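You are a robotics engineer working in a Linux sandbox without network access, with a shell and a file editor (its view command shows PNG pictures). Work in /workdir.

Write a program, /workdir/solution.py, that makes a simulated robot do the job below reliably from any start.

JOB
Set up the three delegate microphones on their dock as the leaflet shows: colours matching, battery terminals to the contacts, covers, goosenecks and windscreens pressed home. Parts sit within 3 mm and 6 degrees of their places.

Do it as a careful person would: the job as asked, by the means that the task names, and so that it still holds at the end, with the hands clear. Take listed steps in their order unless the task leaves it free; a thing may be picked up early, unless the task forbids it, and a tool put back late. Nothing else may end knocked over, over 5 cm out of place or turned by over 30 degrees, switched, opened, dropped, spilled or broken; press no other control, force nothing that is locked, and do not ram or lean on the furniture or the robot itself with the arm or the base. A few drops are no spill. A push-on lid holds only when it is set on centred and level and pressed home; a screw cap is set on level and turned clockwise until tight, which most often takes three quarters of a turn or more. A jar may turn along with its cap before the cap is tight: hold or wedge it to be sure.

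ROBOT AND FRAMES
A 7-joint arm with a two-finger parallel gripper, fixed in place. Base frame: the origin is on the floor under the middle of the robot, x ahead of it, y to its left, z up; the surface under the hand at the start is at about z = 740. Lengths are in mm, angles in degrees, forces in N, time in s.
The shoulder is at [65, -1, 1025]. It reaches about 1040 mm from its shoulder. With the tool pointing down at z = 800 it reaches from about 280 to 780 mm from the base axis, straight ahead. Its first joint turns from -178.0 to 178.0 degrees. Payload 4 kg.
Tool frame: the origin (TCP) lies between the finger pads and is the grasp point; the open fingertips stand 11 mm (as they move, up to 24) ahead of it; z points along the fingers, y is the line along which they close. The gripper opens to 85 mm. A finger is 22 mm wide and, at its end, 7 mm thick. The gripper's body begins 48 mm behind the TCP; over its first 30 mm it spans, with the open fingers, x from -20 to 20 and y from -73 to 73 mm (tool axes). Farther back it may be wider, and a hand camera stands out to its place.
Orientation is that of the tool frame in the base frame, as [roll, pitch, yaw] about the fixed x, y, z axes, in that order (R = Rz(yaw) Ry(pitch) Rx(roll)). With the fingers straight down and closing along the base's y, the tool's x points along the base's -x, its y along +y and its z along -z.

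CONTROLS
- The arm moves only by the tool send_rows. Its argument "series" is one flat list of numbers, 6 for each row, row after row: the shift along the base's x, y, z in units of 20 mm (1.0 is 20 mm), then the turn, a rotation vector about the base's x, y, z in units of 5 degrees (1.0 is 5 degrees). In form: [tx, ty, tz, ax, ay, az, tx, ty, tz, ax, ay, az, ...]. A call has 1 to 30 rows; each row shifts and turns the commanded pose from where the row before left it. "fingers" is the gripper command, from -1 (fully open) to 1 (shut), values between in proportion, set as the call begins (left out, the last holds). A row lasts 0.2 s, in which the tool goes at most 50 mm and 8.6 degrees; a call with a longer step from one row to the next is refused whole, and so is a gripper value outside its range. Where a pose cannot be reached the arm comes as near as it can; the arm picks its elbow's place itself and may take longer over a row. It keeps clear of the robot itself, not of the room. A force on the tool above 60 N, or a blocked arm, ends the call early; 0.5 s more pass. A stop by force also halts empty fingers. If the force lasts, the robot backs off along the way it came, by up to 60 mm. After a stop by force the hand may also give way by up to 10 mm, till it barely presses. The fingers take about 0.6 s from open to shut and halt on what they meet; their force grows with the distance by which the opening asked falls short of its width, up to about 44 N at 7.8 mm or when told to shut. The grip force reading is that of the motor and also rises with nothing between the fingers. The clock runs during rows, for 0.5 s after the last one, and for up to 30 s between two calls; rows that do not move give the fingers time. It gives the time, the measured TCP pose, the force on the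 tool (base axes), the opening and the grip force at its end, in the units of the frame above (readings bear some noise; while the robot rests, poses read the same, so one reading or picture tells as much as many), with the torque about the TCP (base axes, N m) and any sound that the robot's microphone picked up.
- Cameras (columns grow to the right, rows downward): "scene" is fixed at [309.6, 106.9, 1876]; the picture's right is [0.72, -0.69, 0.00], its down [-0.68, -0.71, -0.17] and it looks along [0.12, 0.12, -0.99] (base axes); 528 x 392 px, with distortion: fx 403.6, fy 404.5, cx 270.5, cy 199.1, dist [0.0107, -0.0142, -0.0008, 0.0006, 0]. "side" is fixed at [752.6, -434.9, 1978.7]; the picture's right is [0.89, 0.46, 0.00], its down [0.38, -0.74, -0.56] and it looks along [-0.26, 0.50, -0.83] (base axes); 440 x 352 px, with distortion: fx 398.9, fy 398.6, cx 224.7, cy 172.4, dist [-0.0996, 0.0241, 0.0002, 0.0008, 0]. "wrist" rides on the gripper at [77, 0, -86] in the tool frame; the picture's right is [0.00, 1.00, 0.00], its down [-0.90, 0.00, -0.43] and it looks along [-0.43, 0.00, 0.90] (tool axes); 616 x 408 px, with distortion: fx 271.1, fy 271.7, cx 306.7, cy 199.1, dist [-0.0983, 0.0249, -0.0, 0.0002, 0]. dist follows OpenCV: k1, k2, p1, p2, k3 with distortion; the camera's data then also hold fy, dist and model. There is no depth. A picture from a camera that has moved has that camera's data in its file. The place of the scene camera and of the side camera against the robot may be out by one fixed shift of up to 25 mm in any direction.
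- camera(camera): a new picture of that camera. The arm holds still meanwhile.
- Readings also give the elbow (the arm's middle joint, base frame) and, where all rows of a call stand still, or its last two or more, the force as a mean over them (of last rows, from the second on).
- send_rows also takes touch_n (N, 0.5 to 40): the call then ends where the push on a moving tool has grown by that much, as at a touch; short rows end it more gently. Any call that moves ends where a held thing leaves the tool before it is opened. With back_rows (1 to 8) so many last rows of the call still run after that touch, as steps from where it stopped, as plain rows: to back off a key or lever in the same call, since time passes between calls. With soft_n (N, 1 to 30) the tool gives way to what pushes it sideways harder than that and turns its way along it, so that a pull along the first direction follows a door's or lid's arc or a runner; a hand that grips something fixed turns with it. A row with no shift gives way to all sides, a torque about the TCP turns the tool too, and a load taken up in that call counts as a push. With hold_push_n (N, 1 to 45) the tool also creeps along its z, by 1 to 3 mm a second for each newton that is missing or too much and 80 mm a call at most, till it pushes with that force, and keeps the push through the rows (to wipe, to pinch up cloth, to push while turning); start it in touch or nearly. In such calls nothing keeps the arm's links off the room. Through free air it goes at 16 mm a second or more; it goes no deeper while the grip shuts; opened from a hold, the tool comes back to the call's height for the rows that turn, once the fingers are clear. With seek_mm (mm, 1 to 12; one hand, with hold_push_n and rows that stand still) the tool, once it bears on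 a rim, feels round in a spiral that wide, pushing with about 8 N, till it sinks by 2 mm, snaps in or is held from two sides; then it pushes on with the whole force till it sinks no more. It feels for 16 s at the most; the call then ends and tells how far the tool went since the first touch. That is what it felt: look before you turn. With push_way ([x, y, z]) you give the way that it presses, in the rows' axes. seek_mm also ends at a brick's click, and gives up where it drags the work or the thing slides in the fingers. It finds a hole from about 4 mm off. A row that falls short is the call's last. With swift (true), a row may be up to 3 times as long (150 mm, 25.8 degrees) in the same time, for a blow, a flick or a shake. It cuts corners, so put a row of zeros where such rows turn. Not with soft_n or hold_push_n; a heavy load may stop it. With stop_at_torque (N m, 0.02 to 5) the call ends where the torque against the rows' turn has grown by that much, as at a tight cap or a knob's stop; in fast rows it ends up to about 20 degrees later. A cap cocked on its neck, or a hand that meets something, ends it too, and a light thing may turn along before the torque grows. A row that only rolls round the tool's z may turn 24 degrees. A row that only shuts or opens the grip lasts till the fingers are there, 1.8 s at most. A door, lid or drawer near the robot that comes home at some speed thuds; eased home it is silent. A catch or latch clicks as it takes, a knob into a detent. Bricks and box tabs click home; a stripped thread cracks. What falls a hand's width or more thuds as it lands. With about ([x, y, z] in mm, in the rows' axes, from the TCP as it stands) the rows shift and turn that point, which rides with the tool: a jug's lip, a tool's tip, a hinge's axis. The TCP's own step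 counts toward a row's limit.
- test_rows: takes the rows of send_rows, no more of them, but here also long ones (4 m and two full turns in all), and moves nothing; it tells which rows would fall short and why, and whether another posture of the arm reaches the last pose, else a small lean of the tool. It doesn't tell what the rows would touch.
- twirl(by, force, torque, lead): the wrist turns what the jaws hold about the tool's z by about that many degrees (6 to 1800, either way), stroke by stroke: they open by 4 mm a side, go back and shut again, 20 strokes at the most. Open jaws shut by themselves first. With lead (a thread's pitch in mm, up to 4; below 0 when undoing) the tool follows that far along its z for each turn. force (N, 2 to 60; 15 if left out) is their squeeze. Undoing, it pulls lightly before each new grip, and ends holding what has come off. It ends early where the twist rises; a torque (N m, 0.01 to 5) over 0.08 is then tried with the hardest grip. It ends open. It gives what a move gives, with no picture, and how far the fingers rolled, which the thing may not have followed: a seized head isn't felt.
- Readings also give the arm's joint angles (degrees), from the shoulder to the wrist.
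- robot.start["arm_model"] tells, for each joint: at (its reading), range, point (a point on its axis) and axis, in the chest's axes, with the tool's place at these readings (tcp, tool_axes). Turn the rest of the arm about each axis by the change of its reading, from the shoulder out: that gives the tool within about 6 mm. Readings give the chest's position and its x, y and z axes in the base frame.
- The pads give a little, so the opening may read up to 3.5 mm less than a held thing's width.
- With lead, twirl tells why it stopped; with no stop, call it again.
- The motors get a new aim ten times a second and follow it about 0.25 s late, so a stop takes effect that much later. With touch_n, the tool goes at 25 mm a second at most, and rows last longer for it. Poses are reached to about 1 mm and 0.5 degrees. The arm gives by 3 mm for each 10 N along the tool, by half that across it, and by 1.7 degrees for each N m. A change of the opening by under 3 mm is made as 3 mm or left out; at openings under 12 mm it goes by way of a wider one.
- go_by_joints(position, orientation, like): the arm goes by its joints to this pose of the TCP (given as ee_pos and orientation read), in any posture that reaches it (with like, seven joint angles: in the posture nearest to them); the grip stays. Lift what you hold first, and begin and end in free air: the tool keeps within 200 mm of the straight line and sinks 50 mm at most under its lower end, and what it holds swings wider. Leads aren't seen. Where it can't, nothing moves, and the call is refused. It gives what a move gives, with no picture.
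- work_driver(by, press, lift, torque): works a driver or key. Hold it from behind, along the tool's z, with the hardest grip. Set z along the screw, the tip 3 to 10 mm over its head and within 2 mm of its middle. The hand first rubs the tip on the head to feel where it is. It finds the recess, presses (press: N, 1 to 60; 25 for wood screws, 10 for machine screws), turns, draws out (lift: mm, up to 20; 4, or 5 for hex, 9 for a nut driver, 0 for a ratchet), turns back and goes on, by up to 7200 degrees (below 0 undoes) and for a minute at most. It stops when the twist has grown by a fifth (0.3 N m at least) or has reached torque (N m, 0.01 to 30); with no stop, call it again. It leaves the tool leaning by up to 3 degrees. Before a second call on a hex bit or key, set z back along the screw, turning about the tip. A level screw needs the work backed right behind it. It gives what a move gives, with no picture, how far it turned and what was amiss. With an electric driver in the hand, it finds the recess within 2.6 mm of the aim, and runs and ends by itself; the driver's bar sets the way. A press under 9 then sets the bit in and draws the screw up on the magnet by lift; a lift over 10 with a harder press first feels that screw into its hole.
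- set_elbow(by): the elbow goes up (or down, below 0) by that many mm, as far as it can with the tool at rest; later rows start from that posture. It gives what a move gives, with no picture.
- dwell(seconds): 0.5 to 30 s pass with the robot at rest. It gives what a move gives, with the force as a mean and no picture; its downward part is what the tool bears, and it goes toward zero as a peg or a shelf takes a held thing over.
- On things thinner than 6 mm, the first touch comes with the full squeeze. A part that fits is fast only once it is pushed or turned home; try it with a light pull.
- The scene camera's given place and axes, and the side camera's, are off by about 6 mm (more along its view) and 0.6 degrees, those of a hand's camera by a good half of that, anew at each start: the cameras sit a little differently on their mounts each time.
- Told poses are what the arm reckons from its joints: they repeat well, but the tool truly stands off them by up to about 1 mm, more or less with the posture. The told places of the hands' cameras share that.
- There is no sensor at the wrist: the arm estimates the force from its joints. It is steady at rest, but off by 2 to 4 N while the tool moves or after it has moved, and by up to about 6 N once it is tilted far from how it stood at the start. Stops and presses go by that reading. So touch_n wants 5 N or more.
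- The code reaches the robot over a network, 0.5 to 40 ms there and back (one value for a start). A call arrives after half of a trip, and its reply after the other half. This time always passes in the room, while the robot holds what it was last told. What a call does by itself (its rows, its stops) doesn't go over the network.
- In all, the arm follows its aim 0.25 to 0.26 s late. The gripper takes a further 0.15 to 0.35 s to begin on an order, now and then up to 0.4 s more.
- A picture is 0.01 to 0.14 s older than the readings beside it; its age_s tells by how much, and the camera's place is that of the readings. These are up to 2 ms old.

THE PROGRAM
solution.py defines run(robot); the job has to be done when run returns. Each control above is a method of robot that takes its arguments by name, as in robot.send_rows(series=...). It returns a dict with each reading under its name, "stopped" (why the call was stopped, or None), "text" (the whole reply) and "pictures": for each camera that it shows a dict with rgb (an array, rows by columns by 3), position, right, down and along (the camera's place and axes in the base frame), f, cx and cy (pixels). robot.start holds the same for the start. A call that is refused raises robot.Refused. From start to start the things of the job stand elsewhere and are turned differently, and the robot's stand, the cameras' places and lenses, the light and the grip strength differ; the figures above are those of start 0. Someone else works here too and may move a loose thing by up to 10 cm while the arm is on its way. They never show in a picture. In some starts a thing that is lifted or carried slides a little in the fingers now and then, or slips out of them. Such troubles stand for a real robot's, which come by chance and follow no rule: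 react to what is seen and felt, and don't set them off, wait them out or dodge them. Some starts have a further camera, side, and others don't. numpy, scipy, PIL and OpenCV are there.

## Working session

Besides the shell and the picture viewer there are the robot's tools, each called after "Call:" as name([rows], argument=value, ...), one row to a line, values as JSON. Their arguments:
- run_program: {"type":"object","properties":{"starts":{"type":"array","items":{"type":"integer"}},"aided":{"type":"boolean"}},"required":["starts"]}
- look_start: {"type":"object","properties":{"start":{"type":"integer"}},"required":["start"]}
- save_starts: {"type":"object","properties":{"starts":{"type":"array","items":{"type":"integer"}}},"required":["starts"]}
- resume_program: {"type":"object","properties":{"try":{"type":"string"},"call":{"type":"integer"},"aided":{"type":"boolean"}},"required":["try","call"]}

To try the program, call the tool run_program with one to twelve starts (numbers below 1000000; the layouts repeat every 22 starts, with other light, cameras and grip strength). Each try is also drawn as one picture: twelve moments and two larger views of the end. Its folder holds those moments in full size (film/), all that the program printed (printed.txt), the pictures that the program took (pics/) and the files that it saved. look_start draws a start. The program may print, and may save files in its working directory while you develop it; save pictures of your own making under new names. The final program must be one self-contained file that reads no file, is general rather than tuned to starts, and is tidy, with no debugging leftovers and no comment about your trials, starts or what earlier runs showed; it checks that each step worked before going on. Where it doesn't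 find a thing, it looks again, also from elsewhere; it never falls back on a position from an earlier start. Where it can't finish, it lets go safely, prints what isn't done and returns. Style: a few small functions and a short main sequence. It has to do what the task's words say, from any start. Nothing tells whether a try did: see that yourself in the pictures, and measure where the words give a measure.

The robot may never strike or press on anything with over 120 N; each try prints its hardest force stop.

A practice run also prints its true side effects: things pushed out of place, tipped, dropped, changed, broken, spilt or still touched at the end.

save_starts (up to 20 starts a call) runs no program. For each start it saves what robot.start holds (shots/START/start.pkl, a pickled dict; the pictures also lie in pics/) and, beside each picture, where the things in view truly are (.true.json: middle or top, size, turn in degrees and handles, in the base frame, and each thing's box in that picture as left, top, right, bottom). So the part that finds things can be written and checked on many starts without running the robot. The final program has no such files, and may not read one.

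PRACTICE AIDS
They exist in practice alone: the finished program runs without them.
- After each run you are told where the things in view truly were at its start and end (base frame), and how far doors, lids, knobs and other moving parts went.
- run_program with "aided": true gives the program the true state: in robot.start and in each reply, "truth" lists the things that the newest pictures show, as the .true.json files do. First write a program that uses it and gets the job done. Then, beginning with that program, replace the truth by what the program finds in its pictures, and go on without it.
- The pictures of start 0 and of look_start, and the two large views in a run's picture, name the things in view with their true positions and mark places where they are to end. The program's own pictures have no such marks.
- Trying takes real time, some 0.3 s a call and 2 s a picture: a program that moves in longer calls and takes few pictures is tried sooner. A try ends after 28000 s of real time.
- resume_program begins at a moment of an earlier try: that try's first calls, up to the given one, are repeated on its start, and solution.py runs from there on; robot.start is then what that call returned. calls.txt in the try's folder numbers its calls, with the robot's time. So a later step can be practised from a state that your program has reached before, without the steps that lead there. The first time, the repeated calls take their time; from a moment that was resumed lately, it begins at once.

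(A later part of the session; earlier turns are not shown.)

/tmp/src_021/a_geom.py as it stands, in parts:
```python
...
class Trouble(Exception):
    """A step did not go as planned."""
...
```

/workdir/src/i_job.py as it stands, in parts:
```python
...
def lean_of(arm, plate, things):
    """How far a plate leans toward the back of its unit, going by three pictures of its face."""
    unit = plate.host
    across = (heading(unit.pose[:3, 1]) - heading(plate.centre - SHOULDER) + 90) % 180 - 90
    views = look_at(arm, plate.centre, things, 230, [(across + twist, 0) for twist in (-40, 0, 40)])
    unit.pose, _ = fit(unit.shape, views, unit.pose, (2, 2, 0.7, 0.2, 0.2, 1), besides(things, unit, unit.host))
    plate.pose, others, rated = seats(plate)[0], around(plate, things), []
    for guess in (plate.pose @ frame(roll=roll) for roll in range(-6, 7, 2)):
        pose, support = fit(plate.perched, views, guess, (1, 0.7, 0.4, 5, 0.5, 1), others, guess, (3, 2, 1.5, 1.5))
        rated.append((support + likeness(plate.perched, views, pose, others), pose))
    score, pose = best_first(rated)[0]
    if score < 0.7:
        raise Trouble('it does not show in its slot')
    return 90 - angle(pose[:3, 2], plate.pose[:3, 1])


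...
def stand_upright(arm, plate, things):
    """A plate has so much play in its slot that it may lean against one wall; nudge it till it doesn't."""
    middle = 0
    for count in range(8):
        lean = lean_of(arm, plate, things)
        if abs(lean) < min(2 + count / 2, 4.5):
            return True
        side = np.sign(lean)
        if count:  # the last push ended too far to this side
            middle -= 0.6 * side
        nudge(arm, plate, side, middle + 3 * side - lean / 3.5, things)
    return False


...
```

```bash
cd /workdir; cat /tmp/ed.py; python - <<'E'
exec(open('/tmp/ed.py').read())
s=open('src/i_job.py').read()
s=s.replace("min(2 + count / 2, 4.5)","min(2 + count / 2, 4)").replace("    if score < 0.7:\n        raise Trouble('it does not show in its slot')","    if score < 0.65:\n        raise Trouble('it does not show in its slot')")
open('src/i_job.py','w').write(s)
E
awk 'length>120' src/*.py; ./mk.sh; cp solution.py /tmp/final_029.py; cat src/a_geom.py src/b_models.py src/c_vision.py
```

```text
def sub(f,a,b):
    s=open(f).read(); assert s.count(a)==1,(f,a,s.count(a)); open(f,'w').write(s.replace(a,b))
def func(f,name,new):
    import re
    s=open(f).read(); a=s.index('def '+name+'('); m=re.search(r'\n\n\n',s[a:]); b=a+m.start() if m else len(s)
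    open(f,'w').write(s[:a]+new.strip('\n')+(s[b:] if m else '\n'))
1622 solution.py
"""Sets up three delegate microphones on their dock, guided by the wrist camera.

Every part has a model made of painted convex pieces. The models are fitted to the edges in the
pictures, on the table as well as in the hand, and they also serve to plan grasps and paths.
Lengths are in mm, angles in degrees, forces in N; poses are 4 x 4 matrices in the base frame.
"""
import copy
import itertools
from collections import namedtuple
from contextlib import suppress

import cv2
import numpy as np
from numpy.linalg import inv, norm
from scipy.spatial import ConvexHull
from scipy.spatial.transform import Rotation

TABLE = 740.0
COLOURS = ('red', 'green', 'blue')


class Trouble(Exception):
    """A step did not go as planned."""


class OutOfReach(Trouble):
    """The arm can't get to a place."""


# ---------------------------------------------------------------- poses

def motion(vector):
    """The pose given by a shift and a rotation vector."""
    pose = np.eye(4)
    pose[:3, :3] = cv2.Rodrigues(np.radians(np.array(vector[3:], float)))[0]
    pose[:3, 3] = vector[:3]
    return pose


def frame(x=0, y=0, z=0, roll=0, pitch=0, yaw=0):
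    return motion([x, y, z, 0, 0, yaw]) @ motion([0, 0, 0, 0, pitch, 0]) @ motion([0, 0, 0, roll, 0, 0])


def apply(pose, points):
    return np.asarray(points, float) @ pose[:3, :3].T + pose[:3, 3]


def step_between(start, end):
    """Shift and rotation vector, in base axes, that lead from one pose to another."""
    turn = Rotation.from_matrix(end[:3, :3] @ start[:3, :3].T).as_rotvec(degrees=True)
    return np.r_[end[:3, 3] - start[:3, 3], turn]


def stepped(pose, step):
    """The pose after a shift and a turn about its own origin, both in base axes."""
    result = motion(step)
    result[:3, :3] = result[:3, :3] @ pose[:3, :3]
    result[:3, 3] += pose[:3, 3]
    return result


def raised(pose, height):
    return frame(z=height) @ pose


def heading(vector):
    return np.degrees(np.arctan2(vector[1], vector[0]))


def angle(a, b):
    return np.degrees(np.arccos(np.clip(np.dot(a, b) / (norm(a) * norm(b)), -1, 1)))


# ---------------------------------------------------------------- models

HUES = {'red': 3, 'green': 205, 'blue': 125, 'purple': 69, 'wood': -54}
PAINTS = list(HUES) + ['pale', 'dark', 'dull', 'plain']


def block(width, length, bottom, top, x=0, y=0):
    return np.array(list(itertools.product((x - width / 2, x + width / 2),
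                                           (y - length / 2, y + length / 2), (bottom, top))), float)


def patch(width, length, height, x=0, y=0):
    return block(width, length, height - 0.05, height, x, y)


def turned(*rings, y=0):
    """A body of revolution about the z axis, from (radius, height) pairs."""
    around = np.linspace(0, 2 * np.pi, 28, endpoint=False)
    return np.array([(r * np.cos(a), y + r * np.sin(a), z) for r, z in rings for a in around])


def rounded(corners, radius):
    """A block with its edges rounded off."""
    ways = np.array([w for w in itertools.product((-1, 0, 1), repeat=3) if any(w)], float)
    inner = corners - radius * np.sign(corners - corners.mean(0))
    return (inner[:, None] + radius * ways / norm(ways, axis=1)[:, None]).reshape(-1, 3)


def edge_samples(hull):
    """Points along the edges of a convex hull: point, direction and the normals of both faces."""
    spacing = max(1.2, np.ptp(hull.points, axis=0).max() / 30)
    normals, samples = hull.equations[:, :3], []
    for face, others in enumerate(hull.neighbors):
        for corner, other in enumerate(others):
            if other > face and normals[face] @ normals[other] < 0.9999:
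                a, b = hull.points[np.delete(hull.simplices[face], corner)]
                count = int(norm(b - a) / spacing + 0.85)
                samples += [(a + (b - a) * (i + 0.5) / count, (b - a) / norm(b - a), normals[face], normals[other])
                            for i in range(count)]
    return np.array(samples)


class Shape:
    """Convex pieces, each given as (corner points, paint)."""

    def __init__(self, pieces):
        hulls = [ConvexHull(points) for points, _ in pieces]
        edges = [edge_samples(hull) for hull in hulls]
        self.edges = np.concatenate(edges)
        counts, flat = [len(e) for e in edges], [hull.volume < 0.2 * hull.area for hull in hulls]
        self.paints = np.repeat([PAINTS.index(paint) for _, paint in pieces], counts)
        outward = np.repeat(flat, counts) * np.sign(self.edges[:, 0, 2] - 1)
        self.probes = self.edges[:, 0] + np.outer(outward, [0, 0, 4])  # patches may be sunk
        self.solids = [np.unique(hull.equations.round(4), axis=0) for hull, thin in zip(hulls, flat) if not thin]
        self.pieces = [hull.points[hull.vertices] for hull in hulls]
        corners = np.concatenate(self.pieces)
        self.corners = corners[ConvexHull(corners).vertices]
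        box = np.c_[np.r_[np.eye(3), -np.eye(3)], np.r_[-corners.max(0), corners.min(0)]]
        self.bulk = np.r_[np.unique(ConvexHull(corners).equations.round(3), axis=0), box]
        self.centre, self.half = (corners.max(0) + corners.min(0)) / 2, np.ptp(corners, axis=0) / 2
        self.mark = self.pieces[0].mean(0)
        self.paint = PAINTS.index(pieces[0][1])
        self.mark_size = np.sqrt(np.prod(np.sort(np.ptp(self.pieces[0], axis=0))[1:]))


BAYS = {'red': -95, 'green': 0, 'blue': 95}
FOAM_GRIP = 24.0  # a tighter grip pinches the windscreen's hole


def dock_pieces(_):
    return ([(patch(50, 11, 23.2, x, -78.5), colour) for colour, x in BAYS.items()]
            + [(block(290, 175, 0, 23), 'pale')]
            + [(patch(60.4 + 2 * lip, 142.4 + 2 * lip, 21 + lip, x, 4.5), 'plain')
               for x in BAYS.values() for lip in (0, 2)])


def rack_pieces(_):
    return [(block(210, 120, 0, 30), 'wood')]


def leaflet_pieces(_):
    slope = frame(roll=60, z=6)
    sheet = apply(slope, patch(410, 295, 0, 0, 147.5))
    drawings = [(apply(slope, patch(25, 65, 0.1, 102.4 + 37.2 * i, 43.8)), colour) for i, colour in enumerate(COLOURS)]
    return drawings + [(np.r_[sheet, sheet * [1, 1, 0]], 'pale')]


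def unit_pieces(colour):
    return [(block(58, 140, 0, 35.7), colour), (block(34.2, 14, 35.6, 36.7, 0, -43.7), 'dull'),
            (patch(52.1, 63.1, 35.6, 0, 1.9), 'plain'), (patch(28.8, 50.7, 31.9, 0, 1.9), 'plain'),
            (patch(51, 4.9, 35.6, 0, -60.3), 'plain'), (turned((9.9, 35.9), (9.9, 36), y=52), 'dull'),
            (turned((6.9, 36.3), (6.9, 36.4), y=52), 'plain')]


def battery_pieces(_):
    body = rounded(block(26.4, 44, 0, 17.6, 0, -2), 1.6)
    return [(np.maximum(body, [-99, 10.5, -99]), 'purple'), (np.minimum(body, [99, 10.5, 99]), 'pale')]


def cover_pieces(colour):
    return [(block(50, 61, 0, 3.5), colour), (rounded(block(8, 34, 2, 14.4), 1.6), 'dull')]


def gooseneck_pieces(colour):
    return [(turned((8.8, 23.7), (8.8, 47.7), (5.3, 55)), colour), (turned((6, 0), (6, 23.7)), 'plain'),
            (turned((3.8, 55), (3.8, 127)), 'dark'), (turned((3.8, 127), (7.35, 131), (7.35, 141)), colour),
            (turned((4.85, 141), (4.85, 162.5), (3.55, 164.7)), 'plain')]


def windscreen_pieces(colour):
    dome = [(12.8 * np.cos(a), 24 + 12.8 * np.sin(a)) for a in np.radians([0, 18, 36, 54, 72, 86])]
    return [(turned((11.2, 0.1), (12.8, 3.3), *dome), colour), (turned((5.9, 0.05), (5.9, 0.1)), 'plain')]


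def plate_pieces(colour):
    return [(block(48, 3.2, 36, 44.2), colour), (block(48, 3.2, 0, 36), 'plain')]


def finger_reach(opening):
    """How far the fingertips stand ahead of the TCP."""
    return np.interp(opening, [0, 8, 26, 43, 64, 85], [23.9, 24.5, 24.0, 22.3, 17.9, 11.2])


def hand_solids(opening):
    """The fingers and the palm in the tool frame, a little oversize, as they hide things from the camera."""
    tip, gap = finger_reach(opening), opening / 2
    outlines = [[(12, gap - 1, tip + 1), (12, gap + 8, tip + 1), (12, gap - 1, tip - 55), (12, gap + 8, tip - 55)],
                [(12, gap + 6, tip - 15), (12, gap + 14, tip - 17), (12, gap + 22, tip - 50), (12, gap + 2, tip - 55)],
                [(19, gap - 1, tip - 46), (15, gap + 27, tip - 47), (15, 68, -78), (20, 6, -80)]]
    pieces = [[(side * x, finger * y, z) for x, y, z in outline for side in (-1, 1)]
              for outline in outlines for finger in (-1, 1)]
    return [ConvexHull(points).equations for points in pieces + [block(62, 76, -130, -62)]]


class Thing:
    """A thing of the job, with its latest known pose. A part belongs on its `host`.

    `gripped` is how it looks between the fingers and `perched` how it looks when it lies on its host.
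    `origin` is the pose from which it was last taken and `slot` its pose on the rack, if it came in there.
    """
    MODELS = {'dock': dock_pieces, 'rack': rack_pieces, 'leaflet': leaflet_pieces, 'unit': unit_pieces,
              'battery': battery_pieces, 'cover': cover_pieces, 'gooseneck': gooseneck_pieces,
              'windscreen': windscreen_pieces, 'plate': plate_pieces}

    def __init__(self, kind, colour=None, host=None):
        self.kind, self.colour, self.host = kind, colour, host
        self.pieces = pieces = self.MODELS[kind](colour)
        self.shape = self.gripped = self.perched = Shape(pieces)
        if kind == 'windscreen':
            self.gripped = Shape([(points * [1, FOAM_GRIP / 25.4, 1], paint) for points, paint in pieces])
        if kind == 'gooseneck':  # over its unit, it is the foot of the dark neck that stands out
            self.gripped = Shape(pieces[:1] + pieces[2:] + 3 * [(turned((3.8, 55), (3.8, 58)), 'dark')])
        if kind == 'plate':  # on its unit, it is the white face that stands out
            self.perched = Shape([(pieces[1][0], 'pale'), pieces[0]])
        self.pose, self.origin, self.slot, self.found_at = None, None, None, None
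        self.lost, self.done, self.failed_grasps, self.insertions = False, False, [], 0

    def __str__(self):
        return f'{self.kind} ({self.colour})' if self.colour else self.kind

    @property
    def centre(self):
        return apply(self.pose, self.shape.centre)


def besides(things, *left_out):
    """The things whose place is known, but for some."""
    return [thing for thing in things if thing.pose is not None and thing not in left_out]


def around(part, things):
    """The things that may hide a part; a battery shows even when it has sunk into a unit."""
    return [thing for thing in besides(things, part)
            if not thing.lost and (part.kind, thing.kind) != ('battery', 'unit')]


# ---------------------------------------------------------------- pictures

def paint_maps(rgb):
    """How much each pixel looks like each of PAINTS, from 0 to 1."""
    smooth = cv2.GaussianBlur(rgb, (0, 0), 0.7)
    level = np.log(smooth + 10)
    a, b = level[..., 0] - level[..., 1] + 0.03, level[..., 2] - level[..., 1] + 0.05
    maps = []
    for hue in np.radians(list(HUES.values())):
        along, across = a * np.cos(hue) + b * np.sin(hue), np.abs(b * np.cos(hue) - a * np.sin(hue))
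        maps.append(np.clip((along - 1.2 * across - 0.12) / 0.16, 0, 1))
    grey = np.clip((0.4 - np.hypot(a, b)) / 0.2, 0, 1)
    dark, dull = np.clip((110 - smooth.max(2)) / 70, 0, 1), np.clip(1 - np.ptp(smooth, axis=2) / 70, 0, 1)
    maps += [grey * (1 - dark ** 2) * np.clip((b + 0.15) / 0.25, 0, 1), dark, dull, 0 * dark]
    return np.dstack(maps).astype(np.float32)


class View:
    """A wrist picture. `mount` corrects the told place of the camera; it is shared by all views."""
    mount = np.eye(4)

    def __init__(self, picture, tool, opening):
        left, _, right = np.linalg.svd(np.array([picture['right'], picture['down'], picture['along']]).T)
        self.told = frame(*picture['position'])
        self.told[:3, :3] = left @ right
        self.tool, self.hand = tool, hand_solids(opening)
        self.focal = np.array([picture['f'], picture.get('fy', picture['f'])])
        self.middle = np.array([picture['cx'], picture['cy']])
        self.lens = np.array(picture.get('dist', [0] * 5), float)
        self.rgb = cv2.GaussianBlur(np.float32(picture['rgb']), (0, 0), 0.5)
        self.maps = paint_maps(np.float32(picture['rgb']))
        self.size = np.array(self.rgb.shape[1::-1])

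    @property
    def camera(self):
        return self.told @ View.mount

    def pixels(self, points):
        """Where points of the camera frame show; those far out of view come out far off the picture."""
        flat = np.clip(points[..., :2] / np.maximum(points[..., 2:], 1e-3), -3, 3)
        (k1, k2), skew = self.lens[:2], self.lens[3:1:-1]
        r2 = np.sum(flat ** 2, -1, keepdims=True)
        flat = flat * (1 + k1 * r2 + k2 * r2 ** 2 + 2 * (flat @ skew)[..., None]) + r2 * skew
        return flat * self.focal + self.middle

    def project(self, points):
        return self.pixels(apply(inv(self.camera), points))

    def on_level(self, pixels, height):
        """The points at a given height that show at these pixels."""
        flat = ((np.array(pixels, float) - self.middle) / self.focal).reshape(-1, 1, 2)
        flat = cv2.undistortPoints(flat, np.eye(3), self.lens)[:, 0]
        rays = np.c_[flat, np.ones(len(flat))] @ self.camera[:3, :3].T
        eye = self.camera[:3, 3]
        return eye + rays * (height - eye[2]) / np.minimum(rays[:, 2:], -0.05)

    def contains(self, pixels, border=3):
        return np.all((pixels >= border) & (pixels < self.size - border), -1)

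    def paint_at(self, pixels, paints):
        cells = np.clip(np.rint(pixels).astype(int), 0, self.size - 1)
        return self.maps[cells[..., 1], cells[..., 0], paints]

    def hidden(self, points, things):
        """Which points the hand or any of the things keeps from the camera."""
        eye = self.camera[:3, 3]
        result = blocked(eye, points, self.tool, self.hand)
        for thing in things:
            result |= blocked(eye, points, thing.pose, thing.shape.solids)
        return result


def blocked(eye, points, pose, solids):
    """Which of the lines from the eye to the points pass through one of the convex solids."""
    to_local = inv(pose)
    eye, points = apply(to_local, eye), apply(to_local, points)
    result = np.zeros(len(points), bool)
    for planes in solids:
        start, rate = planes[:, :3] @ eye + planes[:, 3] + 0.4, (points - eye) @ planes[:, :3].T + 1e-9
        crossing = -start / rate
        result |= np.where(rate < 0, crossing, 0).max(1) < np.where(rate > 0, crossing, 1).min(1).clip(max=1)
    return result


Outline = namedtuple('Outline', 'points pixels normals paints')


def outline(shape, view, sight, others=None):
    """The edges of a shape as seen at `sight`, its pose in the camera frame; normals point outward.

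    With `others`, what they, the hand or the shape itself hide is left out and creases are added.
    """
    eye = inv(sight)[:3, 3]
    points, ways, face1, face2 = shape.edges.transpose(1, 0, 2)
    front1, front2 = (np.sum(face * (eye - points), 1) > 0 for face in (face1, face2))
    rim = front1 != front2
    keep = rim.copy()
    if others is not None:
        keep |= front1 & front2 & (np.sum(face1 * face2, 1) < 0.3)
        keep[keep] = view.contains(view.pixels(apply(sight, points[keep])))
        keep[keep] = ~blocked(eye, shape.probes[keep], np.eye(4), shape.solids)
        keep[keep] = ~view.hidden(apply(view.camera @ sight, points[keep]), others)
    points = points[keep]
    pixels = view.pixels(apply(sight, points))
    along = view.pixels(apply(sight, points + 0.1 * ways[keep])) - pixels
    normals = along[:, ::-1] * [1, -1] / (norm(along, axis=1)[:, None] + 1e-9)
    outward = view.pixels(apply(sight, points + 0.1 * (face1 + face2)[keep])) - pixels
    normals *= np.sign(np.sum(normals * outward, 1))[:, None]
    return Outline(points, pixels, normals, np.where(rim, shape.paints, PAINTS.index('plain'))[keep])


def contrast(view, line, margin, shifts=np.zeros((1, 2))):
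    """How well the paints lie inside an outline and not outside it, for each shift of the outline."""
    pixels = line.pixels + shifts[:, None]
    drop = (view.paint_at(pixels - margin * line.normals, line.paints)
            - view.paint_at(pixels + margin * line.normals, line.paints)) * view.contains(pixels)
    paints = set(line.paints) - {PAINTS.index('plain')}
    return sum(drop[:, line.paints == paint].mean(1) for paint in paints) / max(len(paints), 1) + 0 * shifts[:, 0]


def nearest_edges(view, line, reach):
    """For each outline point, the likeliest edge along its normal: pixel and confidence."""
    offsets = np.arange(-reach - 2, reach + 2.1, 0.5)
    spots = np.float32(line.pixels[:, None] + offsets[:, None] * line.normals[:, None])
    side = np.float32(line.normals[:, None, ::-1] * [1, -1])
    colours = sum(cv2.remap(view.rgb, spots + k * side, None, cv2.INTER_CUBIC) for k in (-1, 0, 1)) / 3
    slope = norm(colours[:, 4:] - colours[:, :-4], axis=2)[:, 1:-1]
    paint = view.paint_at(spots, line.paints[:, None])
    drop = (paint[:, :-8] - paint[:, 8:]).clip(0, 1)
    before, here, after, offsets = slope[:, :-2], slope[:, 1:-1], slope[:, 2:], offsets[4:-4]
    trust = np.tanh(here / 30) * (0.4 + 0.6 * drop) * ((here >= before) & (here >= after) & (here > 7))
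    best = np.arange(len(spots)), np.argmax(trust * np.exp(-(offsets / reach) ** 2), 1)
    fine = 0.25 * (before - after)[best] / np.minimum((before - 2 * here + after)[best], -1e-6)
    return line.pixels + (offsets[best[1]] + fine.clip(-0.5, 0.5))[:, None] * line.normals, trust[best]


def adjust(shape, views, sight, spread, others, reaches):
    """Find the numbers x for which the shape at sight(x, i) lies on the edges of each view i.

    `spread` tells how far each number may be from zero. Also gives the share of the outline that fits.
    """
    x, spread, support = np.zeros(len(spread)), np.array(spread, float), 0.0
    for reach in reaches:
        lines = [(i, outline(shape, view, sight(x, i), others)) for i, view in enumerate(views)]
        matches = [(i, line, *nearest_edges(views[i], line, reach)) for i, line in lines if len(line.points)]
        if not matches:
            return x, 0.0

        def misses(x):
            return np.concatenate([np.sum((views[i].pixels(apply(sight(x, i), line.points)) - edges) * line.normals, 1)
                                   for i, line, edges, _ in matches])

        trust = np.concatenate([match[3] for match in matches])
        miss = misses(x)
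        slopes = np.array([(misses(x + nudge) - miss) / 0.01 for nudge in 0.01 * np.eye(len(x))]).T
        change = np.zeros(len(x))
        for _ in range(4):
            weights = trust / (1 + ((miss + slopes @ change) / (0.35 * reach)) ** 2) ** 2 * (1.5 / reach) ** 2
            change = -np.linalg.solve(slopes.T @ (slopes * weights[:, None]) + np.diag(spread ** -2),
                                      slopes.T @ (weights * miss) + x / spread ** 2)
        x = x + change
        support = np.mean((trust > 0.12) & (np.abs(miss + slopes @ change) < 0.7))
    return x, support


def fit(shape, views, pose, spread, others, axes=None, reaches=(8, 5, 3, 2, 1.5, 1.5)):
    """The pose near `pose` that suits the views best, and its support.

    `spread` holds the likely shifts and turns about `axes`, by default the base axes at the shape's centre.
    """
    axes = frame(*apply(pose, shape.centre)) if axes is None else axes
    local, cameras = inv(axes) @ pose, [inv(view.camera) @ axes for view in views]
    x, support = adjust(shape, views, lambda x, i: cameras[i] @ motion(x) @ local, spread, others, reaches)
    return axes @ motion(x) @ local, support
```

```bash
cd /workdir; cat src/d_search.py src/e_plan.py
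```

```text
# ---------------------------------------------------------------- finding things

FLAT, FREE = (10, 10, 0.3, 0.1, 0.1, 10), (10, 10, 10, 15, 15, 15)
SHIFTS = np.array(list(itertools.product(range(-5, 6), repeat=2)))


def stray_paint(thing, view, others):
    """A half-size map of where the thing's colour shows in spots of its size that no other thing accounts for."""
    paint = view.maps[..., thing.shape.paint].copy()
    for other in others:
        alike = (other.shape.paints == thing.shape.paint) | (other.kind == 'leaflet')
        points = apply(inv(view.camera) @ other.pose, other.shape.edges[alike, 0])
        if np.any(points[:, 2] > 30):
            hull = cv2.convexHull(np.int32(view.pixels(points[points[:, 2] > 30])))
            cv2.polylines(cv2.fillConvexPoly(paint, hull, 0), [hull], True, 0, 5)
    paint = cv2.resize(paint, None, fx=0.5, fy=0.5, interpolation=cv2.INTER_AREA)
    size = thing.shape.mark_size * view.focal[0] / max(view.camera[2, 3] - TABLE - 15, 80)
    return cv2.GaussianBlur(paint, (0, 0), 0.16 * size) - cv2.GaussianBlur(paint, (0, 0), 0.4 * size)


def peaks(strength):
    """The peaks of a half-size map, as (strength, pixel)."""
    rows, columns = np.nonzero((strength == cv2.dilate(strength, np.ones((7, 7)))) & (strength > 0.06))
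    return list(zip(strength[rows, columns], np.c_[columns, rows] * 2 + 0.5))


def best_first(rated):
    return sorted(rated, key=lambda item: -item[0])


def slide(shape, view, pose):
    """Slide the shape's outline about the picture; gives the best score and the pixel where its mark then is."""
    place = apply(pose, shape.mark)
    stride = max(1.5, max(3, shape.mark_size / 12) * view.focal[0] / norm(place - view.camera[:3, 3]))
    line = outline(shape, view, inv(view.camera) @ pose)
    scores = contrast(view, Outline(*(part[::len(part) // 90 + 1] for part in line)), stride, stride * SHIFTS)
    return scores.max(), view.project(place) + stride * SHIFTS[scores.argmax()]


def headings(shape, rest, place):
    """A resting pose with its mark at a place, turned all the way round."""
    start = frame(*-apply(rest, shape.mark)) @ rest
    count = 24 + 2 * int(norm(shape.half) / 4)
    return [frame(*place, yaw=yaw) @ start for yaw in np.linspace(0, 360, count, endpoint=False)]


def likeness(shape, views, pose, others, bonus=0):
    """How clearly the shape's paints end at its outline, plus a bonus; a shape that is barely in view scores low."""
    total, weight = 0, 0.3
    for view in views:
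        sight = inv(view.camera) @ pose
        line = outline(shape, view, sight, others)
        share = min(1, len(line.points) / max(len(outline(shape, view, sight).points), 1)) ** 2
        margin = 1.3 + 0.5 * view.focal[0] / max(norm(sight[:3, 3]), 100)
        total, weight = total + share * (contrast(view, line, margin)[0] + bonus), weight + share
    return total / weight


Match = namedtuple('Match', 'score pose support')


def is_buried(shape, pose, others):
    """Whether a shape would lie within the table or another thing."""
    for other in others:
        planes = other.shape.bulk @ inv(other.pose)
        depth = -np.max(planes[planes[:, 2] > -0.5] @ np.r_[apply(pose, shape.centre), 1])
        if other.kind in ('dock', 'rack', 'leaflet', 'unit', 'battery') and depth > 0.3 * min(other.shape.half):
            return True
    return apply(pose, shape.corners)[:, 2].min() < TABLE - 5


def match(shape, views, guess, spread, others, reach=8):
    """Fit a shape near a guess and rate the result."""
    views = [view for view in views if view.contains(view.project(apply(guess, shape.centre)), -50)]
    pose, support = fit(shape, views, guess, spread, others, reaches=np.geomspace(reach + shape.mark_size / 20, 1.7, 6))
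    score = 0 if is_buried(shape, pose, others) else support * likeness(shape, views, pose, others, 0.6)
    return Match(score, pose, support)


def search(thing, views, others, rest):
    """The matches of a thing that lies on the table in a given resting pose."""
    shape, tried, guesses = thing.shape, [], []
    height = apply(rest, shape.mark)[2]
    spots = [(*peak, view) for view in views for peak in peaks(stray_paint(thing, view, others))]
    for _, pixel, view in best_first(spots):
        place = view.on_level(pixel, height)[0]
        fresh = sum(norm(place - other) < shape.mark_size / 2 for other in tried) < 2
        if fresh and len(tried) < 60 and norm(place - view.camera[:3, 3]) < 800:
            tried.append(place)
            found = best_first((*slide(shape, view, pose), pose) for pose in headings(shape, rest, place))
            rival = next(f for f in found if norm(step_between(found[0][2], f[2])[3:]) > 100)
            guesses += [(score, frame(*view.on_level(pixel, height)[0] - place) @ pose)
                        for score, pixel, pose in (found[0], rival)]
    return [match(shape, views, pose, FLAT, others, 4) for score, pose in best_first(guesses)[:12] if score > 0.2]


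def sightings(thing, views, others):
    """The likeliest places in space at which the views agree on stray paint of the thing's colour."""
    maps, rated, places = [stray_paint(thing, view, others) for view in views], [], []
    for view, strength in zip(views, maps):
        for _, pixel in best_first(peaks(strength))[:8]:
            ray = np.linspace(view.on_level(pixel, TABLE)[0], view.on_level(pixel, TABLE + 90)[0], 30)
            votes, voters = 0, 1
            for witness, marks in zip(views, maps):
                pixels = witness.project(ray)
                seen = witness.contains(pixels) & ~witness.hidden(ray, [])
                columns, rows = np.int32(pixels.T / 2) * seen
                votes, voters = votes + seen * np.sqrt(marks[rows, columns].clip(0)), voters + seen
            odds = votes / voters * np.exp(-norm((ray - thing.centre)[:, :2], axis=1) / 400)
            rated.append((odds.max(), ray[odds.argmax()]))
    for _, place in best_first(rated):
        if all(norm(place - other) > thing.shape.mark_size / 2 + 10 for other in places):
            places.append(place)
    return places[:4]


def meeting_point(views, pixels):
    """The point nearest to the lines of sight through one pixel of each view."""
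    eyes = [view.camera[:3, 3] for view in views]
    rays = [view.on_level(pixel, TABLE)[0] - eye for view, pixel, eye in zip(views, pixels, eyes)]
    across = [np.eye(3) - np.outer(ray, ray) / (ray @ ray) for ray in rays]
    return np.linalg.solve(sum(across), sum(a @ eye for a, eye in zip(across, eyes)))


def hunt(shape, views, others, place, attitudes):
    """The matches of a shape that lies in any of the attitudes, with its mark near a place."""
    found, guesses = [], []
    views = [view for view in views if view.contains(view.project(place)) and not view.hidden(place[None], [])[0]]
    views = sorted(views, key=lambda view: norm(view.camera[:3, 3] - place))[:3]
    if len(views) < 2:
        return []
    for pose in (pose for attitude in attitudes for pose in headings(shape, attitude, place)):
        scores, pixels = zip(*(slide(shape, view, pose) for view in views))
        found.append((np.mean(scores), pose, pixels))
    for _, pose, pixels in best_first(found):
        pose = frame(*meeting_point(views, pixels) - place) @ pose
        if (apply(pose, shape.corners)[:, 2].min() > TABLE - 12
                and all(norm(step_between(pose, other)[3:]) > 25 for other in guesses)):
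            guesses.append(pose)
            if len(guesses) == 24:
                break
    return [match(shape, views, pose, FREE, others) for pose in guesses]


def look_alikes(part, views, others, pose):
    """The matches of a box-like part after quarter turns, by which its faces are easily taken for one another."""
    pivot = frame(*part.shape.mark if part.kind == 'cover' else part.shape.centre)
    turns = [motion([0, 0, 0, *turn]) for turn in Rotation.create_group('O').as_rotvec(degrees=True)]
    return [match(part.shape, views, pose @ pivot @ turn @ inv(pivot), FREE, others) for turn in turns]


def right_side_up(battery, views, others):
    """The pose of a battery, rolled over if need be: its top differs from its bottom only by the print."""
    vote = 0
    for view, (side, height) in itertools.product(views, ((1, 17.6), (-1, 0))):
        spots = apply(battery.pose, [(x, y, height) for x in np.arange(-8, 8.1, 0.8) for y in np.arange(-3, 4.6, 0.8)])
        pixels = view.project(spots)
        facing = np.cos(np.radians(angle(side * battery.pose[:3, 2], view.camera[:3, 3] - spots.mean(0))))
        if facing > 0.3 and view.contains(pixels).all() and not view.hidden(spots, others).any():
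            columns, rows = np.int32(pixels.T + 0.5)
            ink, paper = np.percentile(view.rgb[rows, columns].sum(1), [10, 85])
            vote += side * facing * np.clip(0.82 - ink / paper, -0.1, 0.1)
    return battery.pose @ frame(z=17.6, pitch=180) if vote < 0 else battery.pose


def calibrate(dock, views):
    """Work out how the camera sits on the hand, from views of the dock taken all round."""
    axes = frame(*dock.centre)
    local, cameras = inv(axes) @ dock.pose, [inv(view.camera) @ axes for view in views]

    def sight(x, i):
        return inv(motion(x[:6] + x[12 + 6 * i:18 + 6 * i])) @ cameras[i] @ motion(x[6:12]) @ local

    spread = [4, 4, 4, 0.5, 0.5, 0.5, 8, 8, 0.3, 0.02, 0.02, 3] + [0.3, 0.3, 0.3, 0.1, 0.1, 0.1] * len(views)
    x, support = adjust(dock.shape, views, sight, spread, [], (12, 9, 6, 4, 3, 2, 1.5, 1.5))
    View.mount, dock.pose = View.mount @ motion(x[:6]), axes @ motion(x[6:12]) @ local
    return support


RACK_PITCH, RACK_SEATS = 68, {'gooseneck': frame(y=28, z=14.3), 'plate': frame(y=-35, z=16)}


def rack_guesses(rack, parts, views, others):
    """Poses at which the rack may stand, going by its wood and by any two goosenecks that stand upright."""
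    seat = RACK_SEATS['gooseneck']
    feet = [found.pose[:2, 3] for part in parts if part.kind == 'gooseneck'
            for found in best_first(search(part, views, others, raised(seat, TABLE)))[:1]]
    guesses = [frame(*a, TABLE, yaw=heading(b - a)) @ frame(x, -seat[1, 3])
               for a, b in itertools.combinations(feet, 2) for x in (0, RACK_PITCH)]
    guesses += [guess @ frame(y=2 * seat[1, 3]) for guess in guesses]
    found = [match(rack.shape, views, guess, FLAT, others, 2) for guess in guesses]
    return [f.pose @ frame(yaw=spin) for f in found + search(rack, views, others, resting(rack)) for spin in (0, 180)]


def spot_rack(rack, parts, views, others):
    """Find the rack by what stands in it, and work out which colour stands in which of its seats."""
    def best_order(pose, kind):
        own = [part for part in parts if part.kind == kind]
        seats = [pose @ frame(x=i * RACK_PITCH) @ RACK_SEATS[kind] for i in (-1, 0, 1)]
        scores = [[likeness(part.shape, views, seat, []) for seat in seats] for part in own]
        order = max(itertools.permutations(range(3)), key=lambda o: sum(s[i] for s, i in zip(scores, o)))
        return [(score[i], part, seats[i]) for score, part, i in zip(scores, own, order)]

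    rated = []
    for pose in rack_guesses(rack, parts, views, others):
        seated = best_order(pose, 'gooseneck') + best_order(pose, 'plate')
        rated.append((np.mean([score for score, _, _ in seated]), pose, seated))
    for score, pose, seated in best_first(rated)[:1]:
        if score > 0.25:
            rack.pose = pose
            for _, part, seat in seated:
                part.pose, part.slot = seat, inv(pose) @ seat


# ---------------------------------------------------------------- reach and room

SHOULDER, UPPER_ARM, FOREARM, HAND = np.array([60.0, 0.0, 1025.0]), 420.8, 314.4, 309.5
NEAREST, FARTHEST, WIDEST = 252, 728, 105
EYE, SIGHT = np.array([77, 0, -86]), np.array([-0.43, 0, 0.9])


def forearm_frame(azimuth, radius, height):
    """The frame at the wrist, with z along the forearm, when the elbow is up."""
    span = np.hypot(radius, height)
    bend = np.arccos(np.clip((span ** 2 + FOREARM ** 2 - UPPER_ARM ** 2) / (2 * span * FOREARM), -1, 1))
    pitch = 90 - np.degrees(np.arctan2(height, radius) - bend)
    return frame(*SHOULDER, yaw=azimuth) @ frame(radius, 0, height, pitch=pitch)


def posture(tool):
    """Azimuth, radius and height of the wrist about the shoulder, then the three angles of the wrist."""
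    wrist = tool[:3, 3] - HAND * tool[:3, 2] - SHOULDER
    place = heading(wrist), np.hypot(*wrist[:2]), wrist[2]
    turn = forearm_frame(*place)[:3, :3].T @ tool[:3, :3]
    return np.array([*place, heading(turn[:, 2]), angle(turn[:, 2], [0, 0, 1]), heading(turn[2] * [1, -1, 0])])


def tool_at(place):
    """The inverse of posture()."""
    return forearm_frame(*place[:3]) @ frame(pitch=place[4], yaw=place[3]) @ frame(z=HAND, yaw=place[5] + 180)


def strain(tool):
    """How awkward a tool pose is for the arm; infinite where it is out of reach."""
    _, radius, height, swing, bend, roll = posture(tool)
    span = np.hypot(radius, height)
    if not (NEAREST <= span <= FARTHEST and 8 < bend < 113 and abs(swing) < 140):
        return np.inf
    excess = np.array([(span - 690) / 25, (285 - span) / 20, (25 - bend) / 12, (bend - 98) / 10]).clip(0)
    return excess @ excess + (swing / 110) ** 2 + (roll / 145) ** 6


def within_reach(tool):
    """The pose shifted toward or away from the robot as far as it takes to reach it."""
    azimuth, radius, height = posture(tool)[:3]
    limits = np.sqrt(np.maximum(np.array([NEAREST + 1, FARTHEST - 1]) ** 2 - height ** 2, 0))
    return frame(*apply(frame(yaw=azimuth), [np.clip(radius, *limits) - radius, 0, 0])) @ tool


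def is_workable(point):
    """Whether a point on the table is neither too far off, nor at the robot's foot or behind it."""
    offset = (point - SHOULDER)[:2]
    return 170 < norm(offset) < 1000 and abs(heading(offset)) < WIDEST + 5


def hand_balls(opening):
    """The hand, its camera and the wrist as balls (x, y, z, radius) in the tool frame."""
    tip, gap = finger_reach(opening), opening / 2
    finger = [(x, gap + 3.5, tip - back, 3.5) for x in (-8, 0, 8) for back in (3, 9, 15)]
    finger += [(x, gap + radius, tip - back, radius) for x in (-4, 4) for back, radius in ((25, 7), (37, 9), (50, 13))]
    finger += [(0, 0.55 * gap + 31, -46, 17), (0, 53, -68, 20), (0, 20, -68, 20), (77, 24, -103, 22)]
    trunk = [(0, 0, -100, 40), (50, 0, -120, 25)] + [(0, 0, -back, 48) for back in range(145, 340, 45)]
    return np.array(finger + [(x, -y, z, radius) for x, y, z, radius in finger] + trunk)


def part_balls(part, in_hand):
    """A held part as points along its edges, in the tool frame."""
    points = part.shape.edges[:, 0]
    points = points[np.unique((points / 9).round(), axis=0, return_index=True)[1]]
    return np.c_[apply(in_hand, points), np.ones(len(points))]


def clearance(tools, balls, things, floor=TABLE):
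    """The least gap that the balls keep to the things and to the floor level, over all the tool poses."""
    points = np.concatenate([apply(tool, balls[:, :3]) for tool in tools])
    radii = np.tile(balls[:, 3], len(tools))
    gap = min(40, np.min(points[:, 2] - radii) - floor)
    for thing in things:
        near = norm(points - thing.centre, axis=1) - radii < norm(thing.shape.half) + gap
        if near.any():
            planes = thing.shape.bulk @ inv(thing.pose)
            gap = min(gap, np.min((points[near] @ planes[:, :3].T + planes[:, 3]).max(1) - radii[near]))
    return gap


def line_of(start, end, stride=15):
    """Poses along a straight move, without the first."""
    step = step_between(start, end)
    count = int(max(norm(step[:3]) / stride, norm(step[3:]) / 7.5)) + 1
    return [stepped(start, step * (i + 1) / count) for i in range(count)]


def route(start, goal, roll, balls, things):
    """The lowest clear way: up, round the robot and down. `roll` is the present angle of the last joint."""
    def way(height, bow):
        ends = [within_reach(raised(tool, max(0, height - tool[2, 3]))) for tool in (start, goal)]
        a, b = map(posture, ends)
        a[5] += 360 * round((roll - a[5]) / 360)
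        count = int(np.max(np.abs(b - a) / [3, 25, 25, 7, 7, 7]) + abs(bow) / 12) + 1
        corners = [within_reach(raised(start, rise)) for rise in np.arange(0, ends[0][2, 3] - start[2, 3], 25)]
        for share in np.r_[0, np.linspace(0, 1, count + 1), 1]:
            tool = tool_at(a + share * (b - a))
            tool[2, 3] = ends[0][2, 3] + share * (ends[1][2, 3] - ends[0][2, 3])
            aside = apply(frame(yaw=posture(tool)[0]), [bow * min(1, 5 * share, 5 - 5 * share), 0, 0])
            corners.append(within_reach(frame(*aside) @ tool))
        corners += [within_reach(raised(goal, rise)) for rise in np.arange(0, ends[1][2, 3] - goal[2, 3], 25)[::-1]]
        return corners + [goal]

    floor, options = TABLE + 38, []
    enough = min(14, clearance([start], balls, things) - 1, clearance([goal], balls, things) - 1)
    for height in np.arange(min(start[2, 3], goal[2, 3]), 1260, 25):
        for bow in (0, -60, 60):
            corners = way(height, bow)
            poses = [pose for a, b in zip(corners, corners[1:]) for pose in line_of(a, b)]
            afield = [p for p in poses if min(norm((p - end)[:2, 3]) for end in (start, goal)) > 30]
            gap = min(clearance(poses, balls, things), clearance(afield, balls, [], floor) if afield else 40)
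            if gap >= enough:
                return corners
            options.append((gap, corners))
    gap, corners = max(options, key=lambda option: option[0])
    if gap < 2:
        raise OutOfReach('there is no clear way')
    return corners
```

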